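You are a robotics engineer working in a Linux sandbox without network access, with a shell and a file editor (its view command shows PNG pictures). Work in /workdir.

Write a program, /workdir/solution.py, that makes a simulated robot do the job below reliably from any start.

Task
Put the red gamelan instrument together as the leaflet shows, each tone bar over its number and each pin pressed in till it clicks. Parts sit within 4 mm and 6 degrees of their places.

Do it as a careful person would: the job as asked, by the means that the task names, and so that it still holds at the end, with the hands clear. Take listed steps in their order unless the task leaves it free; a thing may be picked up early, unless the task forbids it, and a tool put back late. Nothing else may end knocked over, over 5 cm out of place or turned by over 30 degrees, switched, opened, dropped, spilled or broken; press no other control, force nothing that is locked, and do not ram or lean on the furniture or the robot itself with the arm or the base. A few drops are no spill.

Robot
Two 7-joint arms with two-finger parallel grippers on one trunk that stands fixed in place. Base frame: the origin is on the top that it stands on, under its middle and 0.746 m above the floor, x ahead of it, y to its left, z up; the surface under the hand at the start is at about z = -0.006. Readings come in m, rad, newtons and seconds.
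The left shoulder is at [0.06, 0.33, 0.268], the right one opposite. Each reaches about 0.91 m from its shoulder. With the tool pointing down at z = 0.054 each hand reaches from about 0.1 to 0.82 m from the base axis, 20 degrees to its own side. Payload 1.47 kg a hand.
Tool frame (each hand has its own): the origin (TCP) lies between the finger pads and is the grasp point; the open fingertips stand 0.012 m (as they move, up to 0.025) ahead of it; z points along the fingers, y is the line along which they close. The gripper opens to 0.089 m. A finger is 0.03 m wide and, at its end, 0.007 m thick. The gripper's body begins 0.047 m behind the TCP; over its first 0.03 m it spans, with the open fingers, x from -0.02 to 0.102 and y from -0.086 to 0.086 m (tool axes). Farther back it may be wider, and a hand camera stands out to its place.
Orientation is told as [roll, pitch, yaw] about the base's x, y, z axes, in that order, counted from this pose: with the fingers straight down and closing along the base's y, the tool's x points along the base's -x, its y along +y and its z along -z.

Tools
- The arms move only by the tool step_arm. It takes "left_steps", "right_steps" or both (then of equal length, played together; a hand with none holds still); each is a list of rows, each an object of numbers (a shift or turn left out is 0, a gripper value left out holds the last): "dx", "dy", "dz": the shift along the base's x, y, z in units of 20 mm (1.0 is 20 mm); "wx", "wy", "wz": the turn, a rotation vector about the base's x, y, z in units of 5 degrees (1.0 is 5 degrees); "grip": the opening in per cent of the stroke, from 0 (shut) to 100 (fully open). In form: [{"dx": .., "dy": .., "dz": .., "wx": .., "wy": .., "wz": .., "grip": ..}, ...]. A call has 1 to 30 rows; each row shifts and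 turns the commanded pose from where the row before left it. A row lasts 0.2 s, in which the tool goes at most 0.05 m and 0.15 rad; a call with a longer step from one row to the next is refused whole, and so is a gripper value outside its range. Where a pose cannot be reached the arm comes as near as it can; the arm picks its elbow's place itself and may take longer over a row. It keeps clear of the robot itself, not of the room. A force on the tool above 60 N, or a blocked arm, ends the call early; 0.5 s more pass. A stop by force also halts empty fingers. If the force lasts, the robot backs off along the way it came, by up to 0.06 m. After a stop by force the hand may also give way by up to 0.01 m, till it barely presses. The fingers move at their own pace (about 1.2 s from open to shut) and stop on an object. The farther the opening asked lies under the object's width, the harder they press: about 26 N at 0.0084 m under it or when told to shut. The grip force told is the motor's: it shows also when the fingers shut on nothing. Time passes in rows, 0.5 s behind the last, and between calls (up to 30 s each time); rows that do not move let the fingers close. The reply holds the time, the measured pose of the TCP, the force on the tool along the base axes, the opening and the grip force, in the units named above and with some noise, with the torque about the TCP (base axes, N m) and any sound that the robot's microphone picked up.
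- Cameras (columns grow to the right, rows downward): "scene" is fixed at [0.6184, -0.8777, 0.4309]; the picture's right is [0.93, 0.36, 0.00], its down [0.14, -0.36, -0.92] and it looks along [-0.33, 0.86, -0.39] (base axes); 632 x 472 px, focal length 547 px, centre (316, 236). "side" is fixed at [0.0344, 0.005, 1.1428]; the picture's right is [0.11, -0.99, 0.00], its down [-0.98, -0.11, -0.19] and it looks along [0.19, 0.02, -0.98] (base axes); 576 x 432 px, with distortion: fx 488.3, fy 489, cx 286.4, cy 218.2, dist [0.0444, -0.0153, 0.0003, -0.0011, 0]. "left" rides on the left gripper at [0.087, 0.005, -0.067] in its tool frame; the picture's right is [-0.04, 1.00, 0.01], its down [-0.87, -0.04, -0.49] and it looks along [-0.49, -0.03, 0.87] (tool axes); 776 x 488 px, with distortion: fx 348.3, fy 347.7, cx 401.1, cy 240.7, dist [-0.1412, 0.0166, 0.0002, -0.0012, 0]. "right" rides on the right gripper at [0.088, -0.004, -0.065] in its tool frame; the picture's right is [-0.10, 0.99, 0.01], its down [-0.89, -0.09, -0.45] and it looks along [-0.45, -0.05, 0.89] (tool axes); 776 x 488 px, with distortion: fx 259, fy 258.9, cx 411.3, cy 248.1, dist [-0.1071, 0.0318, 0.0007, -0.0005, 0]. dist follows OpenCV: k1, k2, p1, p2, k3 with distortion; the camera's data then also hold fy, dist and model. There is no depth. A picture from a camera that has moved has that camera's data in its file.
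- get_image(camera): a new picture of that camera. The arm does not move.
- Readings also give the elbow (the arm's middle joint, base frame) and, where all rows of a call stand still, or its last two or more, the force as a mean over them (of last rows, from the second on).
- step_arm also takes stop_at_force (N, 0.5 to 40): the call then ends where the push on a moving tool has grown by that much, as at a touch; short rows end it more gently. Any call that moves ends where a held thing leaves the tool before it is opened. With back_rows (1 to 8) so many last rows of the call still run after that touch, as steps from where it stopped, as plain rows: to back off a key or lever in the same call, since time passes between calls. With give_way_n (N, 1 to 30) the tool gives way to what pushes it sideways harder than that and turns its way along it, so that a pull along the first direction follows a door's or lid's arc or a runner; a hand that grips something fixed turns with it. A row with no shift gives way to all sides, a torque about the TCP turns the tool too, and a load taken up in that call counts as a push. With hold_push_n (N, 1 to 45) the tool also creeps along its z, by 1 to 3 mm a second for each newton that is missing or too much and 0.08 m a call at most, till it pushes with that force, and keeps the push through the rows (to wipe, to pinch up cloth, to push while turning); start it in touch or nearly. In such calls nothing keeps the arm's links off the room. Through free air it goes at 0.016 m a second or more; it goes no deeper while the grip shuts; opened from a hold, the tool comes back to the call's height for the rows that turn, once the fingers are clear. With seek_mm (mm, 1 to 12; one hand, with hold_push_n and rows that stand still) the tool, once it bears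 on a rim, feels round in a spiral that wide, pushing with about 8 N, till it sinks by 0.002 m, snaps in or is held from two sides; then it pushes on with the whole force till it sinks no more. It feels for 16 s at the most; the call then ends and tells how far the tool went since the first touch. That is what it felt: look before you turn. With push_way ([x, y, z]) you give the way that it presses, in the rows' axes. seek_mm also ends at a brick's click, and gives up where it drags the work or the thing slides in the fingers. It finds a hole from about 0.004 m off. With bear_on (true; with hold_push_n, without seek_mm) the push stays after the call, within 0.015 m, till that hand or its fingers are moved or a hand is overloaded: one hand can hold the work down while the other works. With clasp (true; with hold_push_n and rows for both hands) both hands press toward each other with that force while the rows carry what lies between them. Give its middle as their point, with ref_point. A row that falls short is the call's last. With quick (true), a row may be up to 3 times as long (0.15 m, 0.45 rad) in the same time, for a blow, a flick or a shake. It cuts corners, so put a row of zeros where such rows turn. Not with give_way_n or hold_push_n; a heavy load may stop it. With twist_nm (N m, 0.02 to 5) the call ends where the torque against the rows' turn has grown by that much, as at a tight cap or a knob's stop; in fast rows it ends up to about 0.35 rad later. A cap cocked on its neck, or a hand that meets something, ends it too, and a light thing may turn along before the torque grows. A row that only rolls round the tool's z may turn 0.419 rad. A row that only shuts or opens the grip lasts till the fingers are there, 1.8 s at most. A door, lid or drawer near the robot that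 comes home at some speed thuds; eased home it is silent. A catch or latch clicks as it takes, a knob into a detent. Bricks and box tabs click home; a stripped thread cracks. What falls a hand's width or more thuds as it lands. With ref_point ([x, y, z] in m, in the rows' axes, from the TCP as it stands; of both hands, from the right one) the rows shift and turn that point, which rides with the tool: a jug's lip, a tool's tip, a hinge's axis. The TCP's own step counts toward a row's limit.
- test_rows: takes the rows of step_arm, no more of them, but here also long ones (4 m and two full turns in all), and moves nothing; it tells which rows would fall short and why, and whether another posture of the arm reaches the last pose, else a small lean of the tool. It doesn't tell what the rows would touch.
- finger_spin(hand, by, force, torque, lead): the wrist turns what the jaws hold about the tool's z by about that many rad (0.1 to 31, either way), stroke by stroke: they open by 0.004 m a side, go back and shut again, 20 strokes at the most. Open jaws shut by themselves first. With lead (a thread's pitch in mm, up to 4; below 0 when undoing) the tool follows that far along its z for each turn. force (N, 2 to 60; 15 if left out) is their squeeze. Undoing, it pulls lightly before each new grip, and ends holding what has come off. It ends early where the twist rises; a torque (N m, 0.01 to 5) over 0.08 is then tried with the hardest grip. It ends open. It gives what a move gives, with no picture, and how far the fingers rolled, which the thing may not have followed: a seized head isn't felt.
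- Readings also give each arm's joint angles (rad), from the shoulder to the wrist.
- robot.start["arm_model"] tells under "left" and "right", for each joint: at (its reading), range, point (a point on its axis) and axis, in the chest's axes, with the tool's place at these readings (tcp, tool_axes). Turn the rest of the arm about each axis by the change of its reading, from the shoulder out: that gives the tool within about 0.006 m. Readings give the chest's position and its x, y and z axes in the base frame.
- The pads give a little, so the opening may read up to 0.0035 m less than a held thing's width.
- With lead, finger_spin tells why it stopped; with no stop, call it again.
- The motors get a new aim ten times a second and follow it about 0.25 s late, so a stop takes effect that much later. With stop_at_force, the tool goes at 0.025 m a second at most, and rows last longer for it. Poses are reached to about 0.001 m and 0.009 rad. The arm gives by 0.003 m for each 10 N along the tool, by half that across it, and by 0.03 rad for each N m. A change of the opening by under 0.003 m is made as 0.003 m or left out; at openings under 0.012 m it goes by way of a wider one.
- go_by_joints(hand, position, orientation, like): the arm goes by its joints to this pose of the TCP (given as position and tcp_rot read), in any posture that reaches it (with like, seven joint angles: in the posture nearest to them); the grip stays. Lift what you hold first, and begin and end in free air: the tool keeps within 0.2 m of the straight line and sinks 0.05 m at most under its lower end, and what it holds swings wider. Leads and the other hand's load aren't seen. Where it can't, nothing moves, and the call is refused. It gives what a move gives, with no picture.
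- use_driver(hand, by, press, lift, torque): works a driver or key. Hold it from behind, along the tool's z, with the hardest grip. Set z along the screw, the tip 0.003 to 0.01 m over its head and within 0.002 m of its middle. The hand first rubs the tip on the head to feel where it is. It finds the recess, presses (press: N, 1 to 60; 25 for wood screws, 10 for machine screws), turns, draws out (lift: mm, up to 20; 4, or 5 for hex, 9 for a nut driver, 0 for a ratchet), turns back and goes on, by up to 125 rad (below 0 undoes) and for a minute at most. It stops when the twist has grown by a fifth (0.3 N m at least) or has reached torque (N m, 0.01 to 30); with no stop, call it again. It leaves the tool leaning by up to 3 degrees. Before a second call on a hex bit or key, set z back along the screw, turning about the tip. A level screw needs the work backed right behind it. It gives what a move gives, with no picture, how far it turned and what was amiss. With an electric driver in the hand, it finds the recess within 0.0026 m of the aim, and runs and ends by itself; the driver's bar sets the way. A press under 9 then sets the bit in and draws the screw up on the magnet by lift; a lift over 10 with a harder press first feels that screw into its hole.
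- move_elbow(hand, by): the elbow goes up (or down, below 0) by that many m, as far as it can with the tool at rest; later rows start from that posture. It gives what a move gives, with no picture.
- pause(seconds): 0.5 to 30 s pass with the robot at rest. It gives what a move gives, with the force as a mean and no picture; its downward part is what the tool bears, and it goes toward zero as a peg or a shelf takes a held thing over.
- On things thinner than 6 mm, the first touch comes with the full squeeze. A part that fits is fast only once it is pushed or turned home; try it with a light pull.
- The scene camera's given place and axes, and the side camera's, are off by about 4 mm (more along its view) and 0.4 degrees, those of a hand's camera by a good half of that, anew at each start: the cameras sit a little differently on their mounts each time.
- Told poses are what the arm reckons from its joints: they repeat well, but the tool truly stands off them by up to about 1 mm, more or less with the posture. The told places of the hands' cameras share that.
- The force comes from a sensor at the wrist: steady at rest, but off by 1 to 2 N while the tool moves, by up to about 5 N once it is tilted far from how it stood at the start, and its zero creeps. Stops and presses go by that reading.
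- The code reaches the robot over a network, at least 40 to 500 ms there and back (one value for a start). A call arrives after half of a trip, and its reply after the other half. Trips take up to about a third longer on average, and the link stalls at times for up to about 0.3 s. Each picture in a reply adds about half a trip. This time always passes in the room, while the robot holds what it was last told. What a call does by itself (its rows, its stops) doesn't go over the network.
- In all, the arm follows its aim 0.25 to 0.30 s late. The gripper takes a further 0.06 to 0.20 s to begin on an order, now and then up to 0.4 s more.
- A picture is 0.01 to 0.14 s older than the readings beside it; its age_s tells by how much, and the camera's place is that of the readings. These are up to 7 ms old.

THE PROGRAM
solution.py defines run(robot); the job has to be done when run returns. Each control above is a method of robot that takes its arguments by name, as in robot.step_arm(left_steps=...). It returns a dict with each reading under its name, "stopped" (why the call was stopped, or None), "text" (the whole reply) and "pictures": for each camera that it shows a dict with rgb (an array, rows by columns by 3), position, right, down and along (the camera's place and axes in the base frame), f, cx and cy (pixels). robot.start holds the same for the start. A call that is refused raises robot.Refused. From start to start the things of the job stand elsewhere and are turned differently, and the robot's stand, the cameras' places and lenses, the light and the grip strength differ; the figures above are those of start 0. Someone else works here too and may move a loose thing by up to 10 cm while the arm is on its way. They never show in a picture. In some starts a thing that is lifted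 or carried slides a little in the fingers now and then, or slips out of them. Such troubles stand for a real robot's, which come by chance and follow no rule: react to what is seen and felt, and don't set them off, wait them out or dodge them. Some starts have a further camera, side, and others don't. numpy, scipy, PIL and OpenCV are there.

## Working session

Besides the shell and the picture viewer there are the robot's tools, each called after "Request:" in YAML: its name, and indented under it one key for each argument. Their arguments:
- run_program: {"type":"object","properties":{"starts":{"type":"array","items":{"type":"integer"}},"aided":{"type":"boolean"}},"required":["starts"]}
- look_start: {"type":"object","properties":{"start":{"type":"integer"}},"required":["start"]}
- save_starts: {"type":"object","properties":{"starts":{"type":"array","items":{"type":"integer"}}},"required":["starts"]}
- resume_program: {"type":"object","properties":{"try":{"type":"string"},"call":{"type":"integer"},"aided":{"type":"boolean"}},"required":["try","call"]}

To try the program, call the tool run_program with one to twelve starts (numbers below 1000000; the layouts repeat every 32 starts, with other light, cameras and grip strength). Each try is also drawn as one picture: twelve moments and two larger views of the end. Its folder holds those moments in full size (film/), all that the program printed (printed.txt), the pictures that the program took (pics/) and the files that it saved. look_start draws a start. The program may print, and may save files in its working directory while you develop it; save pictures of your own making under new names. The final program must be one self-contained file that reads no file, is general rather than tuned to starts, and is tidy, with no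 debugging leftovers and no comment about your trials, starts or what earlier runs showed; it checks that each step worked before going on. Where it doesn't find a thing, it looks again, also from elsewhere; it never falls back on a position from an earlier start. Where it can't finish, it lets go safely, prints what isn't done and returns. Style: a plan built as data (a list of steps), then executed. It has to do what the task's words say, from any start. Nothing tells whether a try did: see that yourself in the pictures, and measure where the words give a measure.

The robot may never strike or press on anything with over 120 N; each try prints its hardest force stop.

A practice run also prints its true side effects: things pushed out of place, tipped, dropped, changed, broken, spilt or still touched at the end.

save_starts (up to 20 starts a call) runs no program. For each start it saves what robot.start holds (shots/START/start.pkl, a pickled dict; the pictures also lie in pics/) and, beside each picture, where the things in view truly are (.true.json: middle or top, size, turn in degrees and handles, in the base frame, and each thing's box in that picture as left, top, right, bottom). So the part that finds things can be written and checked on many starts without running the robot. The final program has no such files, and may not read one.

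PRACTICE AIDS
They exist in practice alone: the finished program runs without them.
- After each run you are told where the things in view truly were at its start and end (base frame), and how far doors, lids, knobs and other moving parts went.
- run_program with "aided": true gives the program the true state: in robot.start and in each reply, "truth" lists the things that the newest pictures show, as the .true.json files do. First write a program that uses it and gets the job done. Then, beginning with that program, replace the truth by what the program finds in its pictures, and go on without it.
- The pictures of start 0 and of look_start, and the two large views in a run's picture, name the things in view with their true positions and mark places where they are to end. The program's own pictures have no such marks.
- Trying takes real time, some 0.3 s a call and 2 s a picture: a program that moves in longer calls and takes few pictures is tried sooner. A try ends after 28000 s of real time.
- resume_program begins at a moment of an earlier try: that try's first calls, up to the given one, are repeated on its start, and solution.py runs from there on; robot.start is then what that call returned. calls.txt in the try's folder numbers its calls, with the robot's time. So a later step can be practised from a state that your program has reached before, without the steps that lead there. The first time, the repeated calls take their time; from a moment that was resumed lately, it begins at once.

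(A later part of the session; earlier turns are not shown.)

```bash
cd /workdir && cat src/50_room.py src/60_body.py
```

```text
# --------------------------------------------------------------------------
# The room
# --------------------------------------------------------------------------

LEVEL = np.array([1, 1, 0, 0, 0, 1])
WIDE = (30, 20, 14, 10, 6, 3)


def level_poses(xs, ys, z, degrees):
    x, y, yaw = combos(xs, ys, degrees)
    return pose(turn(EZ, yaw * DEGREE), np.c_[x, y, np.full_like(x, z)])


def locate(shape, views, frames, width):
    """The best of these poses of a large thing, slid on the level to where it matches."""
    frames = top_few(frames, shape.match(views[:3], frames, width), 5)
    frames, scores = shape.climb(views, frames, np.geomspace(width, 0.006, 12), LEVEL)
    if scores.max() < 0.25:
        raise Setback("the table, the trough or the leaflet is not in sight")
    return frames[scores.argmax()]


def trace(shape, views, frame, spread, reaches):
    """The frame, shifted, turned on the level and scaled to fit the edges; and their share."""
    def moved(params):
        return pose(turn(EZ, params[3]) @ frame[:3, :3] * (1 + params[4]), frame[:3, 3] + params[:3])

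    params, share = fit_edges(views, lambda params, _: carry(moved(params), shape.segments), shape.paint.tint, spread, reaches)
    return moved(params), share


class Room:
    """What stands fixed. Till it is measured, narrow bounds keep the arms near the robot."""

    def __init__(self):
        self.trough, self.table, self.page, self.scale, self.table_z = None, None, None, 1.0, 0.0
        self.space = Solid(box((-0.7, 0.64), (-0.8, 0.52), (-1, 2)))
        self.leaflet = Solid(np.concatenate([box((0.46, 1), (-1, 1), [0]), box((0.62, 1), (-1, 1), [0.29])]))
        self.screens, self.fixtures = [], []
        self.camera_fixes = {}

    @property
    def ceiling(self):
        """Nothing on the table but the leaflet reaches this high."""
        return self.table_z + 0.135 * self.scale

    def gap(self, balls):
        return (np.minimum(-self.space.distance(balls[..., :3]), self.leaflet.distance(balls[..., :3])) - balls[..., 3]).min(-1)

    def on_table(self, points, margin=0.0):
        return (np.abs(carry(inv(self.table), points)[..., :2]) < np.array(TABLE_HALF) - margin).all(-1)

    def find_trough(self, views):
        frames = level_poses(np.arange(0.2, 0.46, 0.025), np.arange(-0.33, 0.34, 0.03), 0.05, np.arange(-122, -57, 8))
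        rough = locate(TROUGH_TOP, views, frames, 0.025)
        scales, x, z = combos(np.arange(0.88, 1.13, 0.02), np.arange(-0.028, 0.029, 0.004), (-0.007, 0, 0.007))
        frames = rough @ pose(at=np.c_[x, 0 * x, z])
        best = TROUGH.match(views, frames @ pose(scales[:, None, None] * np.eye(3)), 0.005).argmax()
        self.trough, self.scale = frames[best], scales[best]
        self.fit_trough(views)

    def fit_trough(self, views):
        """Fits the trough's place and size together with how each hand camera truly sits."""
        def model(params, view):
            fix = nudge(params[5:].reshape(2, 6)[HANDS.index(view.camera)])
            trough = self.trough @ pose(turn(EZ, params[3]) * (self.scale + params[4]), params[:3])
            return carry(view.frame @ inv(view.frame @ fix) @ trough, TROUGH.segments)

        spread = np.r_[0.01, 0.01, 0.01, 0.03, 0.03, np.tile([0.002, 0.002, 0.003, 0.005, 0.005, 0.005], 2)]
        params, share = fit_edges([v for v in views if v.camera in HANDS], model, TROUGH.paint.tint, spread, (8, 6, 4, 3, 2, 2))
        if share < 0.6:
            raise Setback("the trough does not show clearly")
        self.trough, self.scale = self.trough @ pose(turn(EZ, params[3]), params[:3]), self.scale + params[4]
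        self.table_z = self.trough[2, 3] - TROUGH_HEIGHT * self.scale
        return nudge(params[5:].reshape(2, 6))

    def calibrate(self, views):
        """Finds each hand camera's true seat and, from the leaflet's white, its colour cast."""
        paper = carry(self.page, box(np.linspace(-0.19, 0.19, 20), np.linspace(0.01, 0.21, 10), [0.003]))
        for hand, fix in zip(HANDS, self.fit_trough(views)):
            own = [view for view in views if view.camera == hand]
            whites = np.concatenate([view.colour(paper[view.sees(paper)]) for view in own] + [np.ones((1, 3))])
            self.camera_fixes[hand] = fix, np.exp(PAPER - np.median(whites - whites.mean(1, keepdims=True), 0))
            for view in own:
                view.correct(*self.camera_fixes[hand])

    def find_furniture(self, views, arms):
        """The table, whose far edge and left end have walls near them, and the leaflet on its easel."""
        near = np.arange(-0.09, 0.1, 0.03)
        frames = level_poses(self.trough[0, 3] + near, self.trough[1, 3] + near, self.table_z, np.arange(-12, 13, 3))
        self.table, _ = trace(TABLE, views, locate(TABLE, views, frames, 0.04), (0.03, 0.03, 1e-5, 0.02, 1e-5), WIDE)
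        self.space = Solid(carry(self.table, box((-1.1, TABLE_HALF[0] - 0.005), (-0.95, TABLE_HALF[1] + 0.08), (-1, 2))))
        feet = level_poses(np.arange(-0.2, 0.21, 0.02), np.arange(0.15, 0.36, 0.012), -0.05 * self.scale, np.arange(-16, 17, 4))
        frames = np.concatenate([self.trough @ feet @ pose(size * turn(EX, LEAFLET_SLOPE)) for size in (0.98, 1.06)])
        self.page, _ = trace(LEAFLET, views, locate(LEAFLET, views, frames, 0.025), (0.01, 0.01, 0.002, 0.02, 0.05), WIDE)
        face = carry(self.page, LEAFLET.segments[:, 0])
        back = face - 0.02 * unit(self.page[:3, 2] * [1, 1, 0])
        self.leaflet = Solid(np.concatenate([face, back, face - 0.02 * self.page[:3, 1], back * [1, 1, 0] - 0.02 * EZ]))
        self.fixtures = [Solid(carry(self.trough, self.scale * corners)) for corners in trough_boxes()] + [self.leaflet]
        self.fixtures += [Solid(box((-0.078, 0.078), (-0.078, 0.078), (-0.03, 0.012)) + [*arm.shoulder[:2], 0]) for arm in arms]

    def place(self, frame):
        """A pose that is told in the trough's frame at scale 1, in the room."""
        return self.trough @ pose(frame[:3, :3], self.scale * frame[:3, 3])

    def drift(self, views):
        """The small move that takes the trough to where these views show it."""
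        frame = self.trough @ pose(self.scale * np.eye(3))
        seen, share = trace(TROUGH, views, frame, (0.002, 0.002, 0.001, 0.005, 1e-5), (8, 5, 3, 2))
        if share < 0.4:
            raise Setback("the trough is not where it was")
        return seen @ inv(frame)


def clutter_heights(views, cells, table_z, levels):
    """How high wood or brass may stand on each cell: up to where some view looks past it."""
    points = cells[..., None, :] + (table_z + levels)[:, None] * EZ
    blocked = np.ones(points.shape[:-1], bool)
    for view in views:
        unsure = points[blocked]
        blocked[blocked] = ~view.sees(unsure) | (view.colour(unsure) @ (RED - (GREEN + BLUE) / 2) > 0.12)
        blocked = np.logical_and.accumulate(blocked, -1)
    return np.append(-FAR, levels + 0.003)[blocked.sum(-1)]


class Clutter:
    """The wooden stands and blocks round a part, as a field of distances. A bar lies above its rack."""
    CELL, HALF, TOP = 0.0025, 0.12, 0.1

    def __init__(self, room, part, fresh_views, old_views):
        self.origin = np.append(part.centre[:2] - self.HALF, room.table_z)
        steps, levels = np.arange(0, 2 * self.HALF, self.CELL), np.arange(0.006, 0.062, 0.004)
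        cells = box(steps + self.origin[0], steps + self.origin[1], [0]).reshape(len(steps), len(steps), 3)
        fresh, old = (clutter_heights(views, cells, room.table_z, levels) for views in (fresh_views, old_views))
        heights = np.minimum(fresh, np.maximum(old, 0.032))
        own = KDTree(part.points[:, :2]).query(cells[..., :2], distance_upper_bound=0.004)[0] < FAR
        trough = np.any([solid.distance(cells) < 0.003 for solid in room.fixtures[:2]], 0)
        heights[own | trough | isinstance(part.kind, Bar)] = -FAR
        full = heights[..., None] > np.arange(0, self.TOP, self.CELL)
        full[0, 0, 0] = True
        outside, inside = ndimage.distance_transform_edt(~full), ndimage.distance_transform_edt(full)
        self.field = self.CELL * np.where(full, 0.5 - inside, outside - 0.5)

    def distance(self, points):
        return ndimage.map_coordinates(self.field, np.moveaxis((points - self.origin) / self.CELL, -1, 0), order=1, cval=FAR)


# --------------------------------------------------------------------------
# Moving and looking
# --------------------------------------------------------------------------

NOWHERE = np.array([[FAR, FAR, FAR, 0]])


class Body:
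    """The robot's controls. Moves through free air are checked against the room and the robot."""

    def __init__(self, robot, room):
        self.robot, self.room, self.now = robot, room, robot.start
        self.arms = {hand: Arm(hand, robot.start) for hand in HANDS}
        self.loads, self.random = dict.fromkeys(HANDS), np.random.default_rng(0)
        self.mounts = {hand: inv(self.tool(hand)) @ self.look(hand).frame for hand in HANDS}

    def call(self, control, **arguments):
        try:
            self.now = getattr(self.robot, control)(**arguments)
        except self.robot.Refused as refusal:
            raise NoWay(f"{control} was refused: {refusal}") from refusal

    def tool(self, hand):
        rot = Rotation.from_euler("xyz", self.now[f"{hand}_tcp_rot"]).as_matrix()
        return pose(rot @ TOOL_DOWN, self.now[f"{hand}_position"])

    def joints(self, hand):
        return np.array(self.now[f"{hand}_joint angles"])

    def opening(self, hand):
        return np.clip(self.now[f"{hand}_gripper_width"], 0, STROKE)

    def force(self, hand):
        return np.array(self.now[f"{hand}_contact_force"])

    def bulk(self, hand, q=None):
        """Balls round the arm's links, the hand and its load."""
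        q = self.joints(hand)[None] if q is None else q
        balls, load = hand_balls(self.opening(hand)), self.loads[hand]
        if load:
            balls = np.concatenate([balls, np.c_[load.corners, np.full(8, MM)]])
        return np.concatenate([self.arms[hand].link_balls(q), place_balls(self.arms[hand].chain(q)[0], balls)], 1)

    def gap(self, hand, q, low=False):
        """How clear the postures are of all but the other arm; low leaves out the fingers and the clutter."""
        balls = self.bulk(hand, q)
        upper_arm, front = balls[:, :5], balls[:, 12:]
        bulky = np.concatenate([balls[:, :13], balls[:, 19:27]], 1) if low else balls
        floating = balls[:, :13] if low else balls
        own = np.minimum(ball_gap(front, self.arms[hand].column), ball_gap(front, upper_arm))
        return np.min([self.room.gap(bulky), (floating[..., 2] - floating[..., 3]).min(1) - self.room.ceiling,
                       ball_gap(balls, np.concatenate([MAST, self.arms[OTHER[hand]].berth])), own - 0.015], 0)

    def reach(self, hand, stages, low=False):
        """Postures for ways that pass through the stages' poses, and which ways are good."""
        q, good = self.arms[hand].solve(stages[0])
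        good &= self.gap(hand, q) > 0.004
        postures = [q]
        for goals in stages[1:]:
            q = q.copy()
            if good.any():
                q[good], fine = self.arms[hand].solve(goals[good], q[good])
                good[good] = fine & (self.gap(hand, q[good], low) > 0.002) & (np.abs(q - postures[-1])[good].max(1) < 1.3)
            postures.append(q)
        return np.stack(postures, 1), good

    def effort(self, hand, postures):
        return np.abs(postures[:, 0] - self.joints(hand)).max(1) + 0.5 * np.abs(postures[:, :, 4]).max(1)

    def hover(self, tools, load=None):
        """The tool poses, raised till the hand and a load, given in the tool frame, are over the clutter."""
        balls = place_balls(tools, hand_balls(STROKE))
        lowest = np.minimum((balls[..., 2] - balls[..., 3]).min(-1), tools[..., 2, 3] - 0.033)
        if load is not None:
            lowest = np.minimum(lowest, carry(tools, load)[..., 2].min(-1))
        return shifted(tools, np.maximum(self.room.ceiling + 0.016 - lowest, 0)[..., None] * EZ)

    def leg_is_free(self, hand, starts, ends, mind_other):
        """For each leg: whether the joints can go straight, as go_by_joints asks, no nearer to things than its ends."""
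        q = np.linspace(starts, ends, 21, axis=1)
        flat = q.reshape(-1, 7)
        gaps = self.gap(hand, flat)
        if mind_other:
            gaps = np.minimum(gaps, ball_gap(self.bulk(hand, flat), self.bulk(OTHER[hand])) - 0.05)
        gaps, way = gaps.reshape(q.shape[:2]), self.arms[hand].chain(flat)[0][:, :3, 3].reshape(len(q), -1, 3)
        return ((gaps.min(1) > np.minimum(gaps[:, [0, -1]].min(1) - 0.002, 0.002))
                & (way[..., 2].min(1) > way[:, [0, -1], 2].min(1) - 0.04)
                & (norm(way - np.linspace(way[:, 0], way[:, -1], 21, axis=1)).max(1) < 0.17))

    def route(self, hand, goal, mind_other):
        """Postures that lead to the goal, by way of up to two others."""
        start, arm = self.joints(hand), self.arms[hand]
        if self.leg_is_free(hand, start[None], goal[None], mind_other)[0]:
            return [goal]
        for spread, count in itertools.product((0.15, 0.3, 0.5, 0.8), (1, 2)):
            vias = np.linspace(start, goal, count + 2)[1:-1] if count == 1 else np.array([start, goal])
            vias = vias + spread * (self.random.normal(size=(30, count, 7)) * [1, 1, 0, 1, 0.7, 0.7, 1] - [0, 1, 0, 0, 0, 0, 0])
            vias = np.clip(vias, arm.range[:, 0] + 0.15, arm.range[:, 1] - 0.15)
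            ways = np.concatenate([np.tile(start, (30, 1, 1)), vias, np.tile(goal, (30, 1, 1))], 1)
            flat = vias.reshape(-1, 7)
            clear = (self.gap(hand, flat) > 0.02) & (flat[:, 3] > 0.75) & (np.abs(flat[:, 5]) > 0.25)
            if mind_other:
                clear &= ball_gap(self.bulk(hand, flat), self.bulk(OTHER[hand])) > 0.07
            ways = ways[clear.reshape(30, count).all(1)]
            for leg in range(count + 1):
                if len(ways):
                    ways = ways[self.leg_is_free(hand, ways[:, leg], ways[:, leg + 1], mind_other)]
            if len(ways):
                return list(ways[np.abs(np.diff(ways, axis=1)).max(2).sum(1).argmin(), 1:])
        raise NoWay(f"the {hand} arm finds no free way")

    def follow(self, hand, route):
        for q in route:
            tool = self.arms[hand].chain(q[None])[0][0]
            self.call("go_by_joints", hand=hand, position=tool[:3, 3].tolist(), like=q.tolist(),
                      orientation=Rotation.from_matrix(tool[:3, :3] @ TOOL_DOWN).as_euler("xyz").tolist())
            if self.now["stopped"]:
                raise Setback(f"the {hand} arm was stopped: {self.now['stopped']}")

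    def park(self, hand, clear_of=NOWHERE, sight=NOWHERE):
        """Folds the arm away over its own foot, clear of these balls and, if it can, of the line of sight."""
        arm = self.arms[hand]
        radius, angle, z = combos((0.22, 0.3), np.arange(-30, 151, 15) * DEGREE, (0.36, 0.56))
        places = arm.shoulder * [1, 1, 0] + radius[:, None] * heading(angle * np.sign(arm.shoulder[1])) + z[:, None] * EZ
        q, _ = arm.solve(pose(TOOL_DOWN, places))
        q[:, 6] = np.clip(self.joints(hand)[6], -2, 2)
        gaps = np.minimum(ball_gap(self.bulk(hand, q), clear_of), ball_gap(self.bulk(hand, q), self.bulk(OTHER[hand])))
        costs = (np.abs(angle - 0.7) + 2 * radius - z - 20 * np.minimum(gaps, 0.1) + FAR * (self.gap(hand, q) < 0.02)
                 + FAR * (gaps < 0.015) - 8 * np.minimum(ball_gap(self.bulk(hand, q)[:, 8:], sight), 0.05))
        if gaps[costs.argmin()] < 0.015:
            raise NoWay(f"the {hand} arm cannot get out of the way")
        self.rise(hand)
        self.follow(hand, self.route(hand, q[costs.argmin()], True))

    def travel(self, hand, postures, sight=NOWHERE):
        """Goes to the first posture, with the other arm out of the way of all of them and of the line of sight."""
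        self.rise(hand)
        route = self.route(hand, postures[0], False)
        stops = np.array([self.joints(hand), *route, *postures[1:]])
        balls = self.bulk(hand, np.linspace(stops[:-1], stops[1:], 12).reshape(-1, 7)).reshape(-1, 4)
        other = self.bulk(OTHER[hand])[0]
        if ball_gap(other, balls) < 0.075 or ball_gap(other[8:], sight) < 0:
            self.park(OTHER[hand], balls, sight)
        self.follow(hand, route)

    def glide(self, hand, goal, speed=0.15, **options):
        """Moves the tool straight to the goal; tells why it was stopped, if it was."""
        start = self.tool(hand)
        shift, swing = goal[:3, 3] - start[:3, 3], Rotation.from_matrix(goal[:3, :3] @ start[:3, :3].T).as_rotvec()
        count = int(np.clip(np.ceil(max(norm(shift) / (0.2 * speed), norm(swing) / 0.11)), 1, 30))
        row = dict(zip(("dx", "dy", "dz", "wx", "wy", "wz"), (np.r_[shift / 0.02, swing / (5 * DEGREE)] / count).tolist()))
        self.call("step_arm", **{f"{hand}_steps": [row] * count}, **options)
        return self.now["stopped"]

    def move(self, hand, goal, speed=0.15, **options):
        """A glide that has to get through."""
        if self.glide(hand, goal, speed, **options):
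            raise Setback(f"the {hand} hand was stopped: {self.now['stopped']}")

    def rise(self, hand):
        tool, load = self.tool(hand), self.loads[hand]
        goal = self.hover(tool, load and load.points)
        if goal[2, 3] > tool[2, 3] + 0.008:
            self.move(hand, goal)

    def grip(self, hand, opening):
        if abs(self.opening(hand) - opening) > 0.001:
            self.call("step_arm", **{f"{hand}_steps": [{"grip": float(np.clip(100 * opening / STROKE, 0, 100))}]})
        return self.opening(hand)

    def look(self, camera):
        """A new picture, with the robot, the trough and the leaflet marked as standing in its way."""
        solids, balls = list(self.room.screens), [MAST]
        for hand, arm in self.arms.items():
            solids += [Solid(carry(self.tool(hand), corners)) for corners in hand_boxes(self.opening(hand), 0.002)]
            bulk = self.bulk(hand)[0]
            balls += [arm.column, bulk[:13]] + [bulk[19:27]] * (hand != camera)
        view = View(camera, self.robot.get_image(camera=camera)["pictures"][camera], solids, np.concatenate(balls))
        if camera in self.room.camera_fixes:
            view.correct(*self.room.camera_fixes[camera])
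        return view

    def sweep(self, hands, target, offsets):
        """Pictures of the target from places near these offsets from it, by the hand that gets there best."""
        dx, dy, dz, roll = combos((0, -0.05, 0.05, -0.11, 0.11), (0, -0.06, 0.06, -0.13, 0.13), (0, 0.06), around(12))
        aside, options = np.c_[dx, dy, dz], []
        for hand in hands:
            eyes = target + np.array(offsets)[:, None] + aside
            tools = pose(axes(target - eyes, heading(roll)) @ turn(EX, -0.17), eyes) @ inv(self.mounts[hand])
            postures, good = self.reach(hand, tools)
            costs = (self.effort(hand, postures) + 40 * norm(aside) + self.random.random(len(good)) * 0.4
                     + 10 * max(norm((target - self.arms[hand].shoulder)[:2]), 0.45))
            options += [(costs[k], hand, postures[k], tools[:, k]) for k in top_few(np.flatnonzero(good), -costs[good], 2)]
        for _, hand, postures, tools in sorted(options, key=lambda option: option[0]):
            with suppress(NoWay):
                self.travel(hand, postures, np.linspace([*target, 0.12], [*(target + np.mean(offsets, 0)), 0.07], 5))
                views = [self.look(hand)]
                for tool in tools[1:]:
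                    self.move(hand, tool)
                    views.append(self.look(hand))
                return views
        raise NoWay("no camera gets a view of the place")
```

```bash
cd /workdir && cat src/70_stock.py src/80_planner.py
```

```text
# --------------------------------------------------------------------------
# Keeping track of the parts
# --------------------------------------------------------------------------

TILES = np.array([(-0.17, 0.14, 0), (-0.15, 0.42, 0), (0.17, 0.42, 0), (0.13, 0.14, 0)])
SIDE = {"left": np.array([1, 1, 1]), "right": np.array([1, -1, 1])}


class Stock:
    """Where the parts were last seen, and the looking that keeps this up to date."""

    def __init__(self, body, room):
        self.body, self.room = body, room
        self.loose, self.seated, self.overviews = [], [], []

    def measure_room(self):
        """Finds the furniture and the trough, and takes pictures of the whole table."""
        body, room, arms, views = self.body, self.room, self.body.arms.values(), []
        for hand in HANDS:
            views += body.sweep([hand], (0.31, 0.08, 0) * SIDE[hand] + self.jitter(0.02), [(0, 0.04, 0.5) * SIDE[hand]])
        room.find_trough(views)
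        views.append(body.look("scene"))
        room.find_furniture(views, arms)
        for hand in HANDS[::-1]:
            x, y, z = room.trough[:3, 3]
            q, _ = body.arms[hand].solve(pose(TOOL_DOWN, [(x, np.clip(0.05 * SIDE[hand][1], y - 0.12, y + 0.12), z + 0.15)]))
            for q[0, 6] in np.copysign(1.9, body.joints(hand)[6]) * np.array([1, 0, -1]):
                body.travel(hand, q)
                views.append(body.look(hand))
            views += self.scan(TILES * SIDE[hand])
        room.calibrate(views)
        room.find_furniture(views, arms)
        room.screens = [room.fixtures[0], room.leaflet]
        self.overviews = views[3:]
        for view in self.overviews:
            view.block(room.screens)

    def jitter(self, size):
        return self.body.random.uniform(-size, size, 3) * [1, 1, 0]

    def scan(self, tiles, height=0.38):
        """Pictures from above of these places, which are told from the trough's middle."""
        views = []
        for tile in tiles:
            with suppress(NoWay):
                views += self.body.sweep(HANDS, np.append(self.room.trough[:2, 3], self.room.table_z) + tile, [height * EZ])
        return views

    def take_stock(self, kind, views, tries, centre=np.zeros(3), radius=FAR):
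        """Brings what is known of this kind's family within the radius in line with the views."""
        def wanted(points):
            return (norm((points - centre)[..., :2]) < radius) & self.room.on_table(points)

        earlier = [part for part in self.loose if part.kind in kind.family and wanted(part.centre)]
        earlier = [(part, best_views(views, part.points, kind.view_count)) for part in earlier]
        self.loose = [part for part in self.loose if not any(part is old and near for old, near in earlier)]
        settled = [Part(part.kind, part.frame) for part in self.loose + self.seated if part.kind in kind.family]
        known = settled + [part.kind.polish(near, part.frame[None]) for part, near in earlier if near]
        found = kind.family[len(kind.family) // 2].find(views, self.room.table_z, wanted, tries, known)
        fresh = [part for part in found if part not in settled]
        self.loose += fresh
        return fresh

    def look_closely(self, part, radius=0.07):
        """Looks at where the part was, from three sides; returns the views and what of its family lies there now."""
        along = part.frame[:3, 1]
        across = np.cross(along, EZ) if abs(along[2]) < 0.7 else part.frame[:3, 2] * [1, 1, 0]
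        across = self.room.trough[:3, 0] if isinstance(part.kind, Pin) else unit(across)
        views = self.body.sweep(HANDS, part.centre, [0.1 * k * across + 0.265 * EZ + self.jitter(0.01) for k in (-1, 0, 1)])
        return views, self.take_stock(part.kind, views, round(60 * radius), part.centre, radius)

    def candidates(self, kind):
        """The loose parts of this kind; with none known, the table is searched again from new places."""
        if not any(part.kind is kind for part in self.loose):
            tiles = np.concatenate([TILES * SIDE[hand] for hand in HANDS])
            views = self.scan([tile + self.jitter(0.09) for tile in tiles for _ in range(2)], 0.3)
            self.take_stock(kind, views, 30)
        found = [part for part in self.loose if part.kind is kind]
        if not found:
            raise Setback(f"no {kind.name} is in sight")
        return found

    def seat(self, part):
        self.seated.append(part)
        self.room.screens[2:] = [Solid(np.concatenate([part.corners, part.corners + 0.003 * EZ])) for part in self.seated]

    def elbow_room(self, points):
        """How far the bare table top reaches round each of the points."""
        steps = np.arange(-0.9, 0.9, 0.005)
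        cells = box(steps, steps, [self.room.table_z]).reshape(len(steps), len(steps), 3)
        bare = np.any([view.sees(cells) & (view.colour(cells) @ (GREEN - RED) > 0.15) for view in self.overviews], 0)
        bare = ndimage.binary_closing(bare) & self.room.on_table(cells, 0.03)
        for part in self.loose:
            bare[tuple(np.searchsorted(steps[:-1], part.points[:, :2].T - 0.0025))] = False
        return ndimage.map_coordinates(0.005 * ndimage.distance_transform_edt(bare), (points[..., :2].T + 0.9) / 0.005, order=1).T


# --------------------------------------------------------------------------
# Choosing grasps and postures. Costs of NEVER or more rule an option out.
# --------------------------------------------------------------------------

NEVER, STANDOFF, LEAST_OPENING = 1000.0, 0.05, 0.0125
Way = namedtuple("Way", "cost hand grasp opening postures")
Goal = namedtuple("Goal", "cost tool postures")


def backed(tools, by):
    return tools @ pose(at=-by * EZ)


def lean(tools):
    return np.arccos(np.clip(-tools[..., 2, 2], -1, 1))


def eased(width, margin=0.004):
    """The opening that leaves a margin on each side of this width."""
    return np.clip(width + 2 * margin, LEAST_OPENING, STROKE)


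def hands_gap(giver, giver_width, takers):
    """The gap between a hand that holds a part and each grasp that the other hand might take it with."""
    gaps = []
    for taker in takers:
        hands = (giver, eased(giver_width, 0.006)), (taker["tool"], eased(taker["width"], 0.006))
        gap = ball_gap(*(place_balls(tool, hand_balls(opening)[6:]) for tool, opening in hands))
        for (tool, opening), (other, other_opening) in itertools.permutations(hands):
            points = carry(inv(other) @ tool, hand_points(np.array([opening]))[0])
            gap = min(gap, *(Solid(corners).distance(points).min() for corners in hand_boxes(other_opening, 0)))
        gaps.append(gap)
    return np.array(gaps)


class Planner:
    def __init__(self, body, room, stock):
        self.body, self.room, self.stock = body, room, stock
        self.misses = []

    def crowding(self, tools, openings, part=None, clutter=None):
        """The cost of how near the hand comes to the table and to all things but the part."""
        points = carry(tools, hand_points(openings))
        middle, far = tools[:, :3, 3].mean(0), np.full((1, 3), FAR)

        def distance_to(parts):
            cloud = np.concatenate([far] + [other.points for other in parts if other is not part])
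            return np.minimum(KDTree(cloud).query(points, distance_upper_bound=0.02)[0].min(1) - MM, FAR)

        fixed = np.min([distance_to(self.stock.seated)]
                       + [solid.distance(points).min(1) for solid in self.room.fixtures if solid.distance(middle) < 0.14], 0)
        loose = distance_to(self.stock.loose)
        unsure = clutter.distance(points).min(1) if clutter else FAR
        floor = points[..., 2].min(1) - self.room.table_z
        return (NEVER * ((fixed < -MM) | (floor < 0.8 * MM)) + 4 * np.exp(-np.maximum(fixed, -MM) / 0.002)
                + 5 * np.exp(-loose / 0.0015) + 1.5 * np.exp(-np.maximum(unsure, -0.006) / 0.003))

    def descents(self, hand, tools, standoffs, load=None):
        """Postures for coming down by way of the standoffs to the tool poses, and their costs."""
        postures, good = self.body.reach(hand, [self.body.hover(standoffs, load), standoffs, tools], low=True)
        return postures, NEVER * ~good + 0.1 * self.body.effort(hand, postures) + 1.5 * lean(tools)

    def landing(self, hand, kind, tool_in_part, width, seat):
        """The best way for a hand that holds a part like this to bring it down on the seat."""
        tools = seat @ kind.spins @ tool_in_part
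        tools = tools[lean(tools) <= max(lean(tools).min(), 0.6)]
        postures, costs = self.descents(hand, tools, shifted(tools, STANDOFF * EZ), carry(inv(tool_in_part), kind.points))
        costs = costs + self.crowding(tools, np.full(len(tools), eased(width)))
        return Goal(costs.min(), tools[costs.argmin()], postures[costs.argmin()])

    def meeting(self, giver, kind, tool_in_part, width, seat):
        """The grasp with which the other hand takes the part over, and both hands' postures for that."""
        body, taker = self.body, OTHER[giver]
        grasps = kind.grasps[kind.grasps["use"] == FIT]
        grasps = grasps[np.argsort(grasps["cost"] + np.abs(grasps["tool"][:, :3, 1] @ tool_in_part[:3, 1]))[:6]]
        grasps = grasps[hands_gap(tool_in_part, width, grasps) > MM]
        places = box((0.3, 0.38), (-0.1, 0, 0.1), self.room.table_z + np.array([0.24, 0.3]))
        turns, options = pose(Rotation.random(4000, 0).as_matrix()), []
        for grasp in grasps[:2]:
            if self.landing(taker, kind, grasp["tool"], grasp["width"], seat).cost < NEVER:
                holds = {giver: tool_in_part, taker: grasp["tool"]}
                ease = sum((turns @ hold)[:, :3, 2] @ ((0.15, -0.6, -0.8) * SIDE[hand]) for hand, hold in holds.items())
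                frames = shifted(top_few(turns, ease, 30)[:, None], places).reshape(-1, 4, 4)
                costs, postures = np.linspace(0, 0.5, len(frames)), {}
                for hand, hold in holds.items():
                    postures[hand], good = body.reach(hand, [backed(frames @ hold, STANDOFF), frames @ hold])
                    costs += NEVER * ~good + 0.3 * body.effort(hand, postures[hand])
                for hand in holds:
                    links, other = body.bulk(hand, postures[hand][:, 1])[:, :13], body.bulk(OTHER[hand], postures[OTHER[hand]][:, 1])
                    costs += NEVER * (ball_gap(links, other) < 0.02)
                options.append((costs.min(), grasp, {hand: q[costs.argmin()] for hand, q in postures.items()}))
        cost, *best = min(options, key=lambda option: option[0], default=[NEVER])
        return best if cost < NEVER else None

    def pickups(self, part, use, clutter):
        """The ways to pick the part up for that use, the best first."""
        grasps = part.kind.grasps[part.kind.grasps["use"] == use]
        grasps = np.repeat(grasps[lean(part.frame @ grasps["tool"]) < 0.8], 2)
        if not len(grasps):
            return []
        tools, snug = part.frame @ grasps["tool"], np.arange(len(grasps)) % 2
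        openings = eased(grasps["width"], np.where(snug, 0.003, 0.006))
        costs = grasps["cost"] + 0.4 * snug + self.crowding(tools, openings, part, clutter)
        for miss in self.misses:
            turned = np.minimum(angle_between(tools, miss), angle_between(tools, miss @ HALF_TURN))
            costs += 2.5 * np.exp(-(norm(tools[:, :3, 3] - miss[:3, 3]) / 0.015) ** 2 - (turned / 0.4) ** 2)
        best, ways = np.argsort(costs + 1.5 * lean(tools))[:150], []
        for hand in HANDS:
            postures, extra = self.descents(hand, tools[best], backed(tools[best], STANDOFF))
            own = [Way(costs[k] + more, hand, grasps[k], openings[k], q) for k, more, q in zip(best, extra, postures)]
            ways += sorted(own, key=lambda way: way.cost)[:8]
        return sorted((way for way in ways if way.cost < NEVER), key=lambda way: way.cost)

    def choose(self, part, seat, clutter):
        """The best way to pick the part up so that it gets to the seat, or at least to a better place."""
        best = Way(NEVER, *[None] * 4)
        for use, trouble in ((FIT, 0), (PASS, 1), (SHIFT, part.kind.shift_cost)):
            for way in self.pickups(part, use, clutter) if trouble < best.cost else []:
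                cost, hold = way.cost + trouble, (way.hand, part.kind, way.grasp["tool"], way.grasp["width"], seat)
                if use == FIT and cost < best.cost:
                    landing = self.landing(*hold).cost
                    cost += landing if landing >= NEVER else min(landing, 3)
                if cost < best.cost and (use != PASS or self.meeting(*hold)):
                    best = way._replace(cost=cost)
        return best

    def resting_place(self, hand, load, attitude):
        """Where to set a load down, with the tool in that attitude: on the bare table, in reach of both hands."""
        tips = hand_points(np.array([0.018]))[0]
        lowest = carry(pose(attitude), np.concatenate([load.points, tips]))[:, 2].min()
        tools = level_poses(np.arange(0.1, 0.7, 0.02), np.arange(-0.7, 0.7, 0.025), self.room.table_z - lowest, range(0, 360, 20))
        tools = tools @ pose(attitude)
        footprint = np.concatenate([load.points[::len(load.points) // 30], box((-0.02, 0.02), (-0.035, 0, 0.035), [0.02])])
        room = self.stock.elbow_room(carry(tools, footprint)).min(1)
        spans = np.array([norm(tools[:, :2, 3] - arm.shoulder[:2]) for arm in self.body.arms.values()])
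        costs = NEVER * (room < 0.008) + 0.06 / (room + MM) + 2 * spans.max(0) + 60 * np.maximum(np.abs(spans - 0.46) - 0.21, 0).sum(0)
        best = np.argsort(costs)[:400]
        postures, extra = self.descents(hand, tools[best], shifted(tools[best], STANDOFF * EZ), load.points)
        costs = costs[best] + extra
        return Goal(costs.min(), tools[best][costs.argmin()], postures[costs.argmin()])
```

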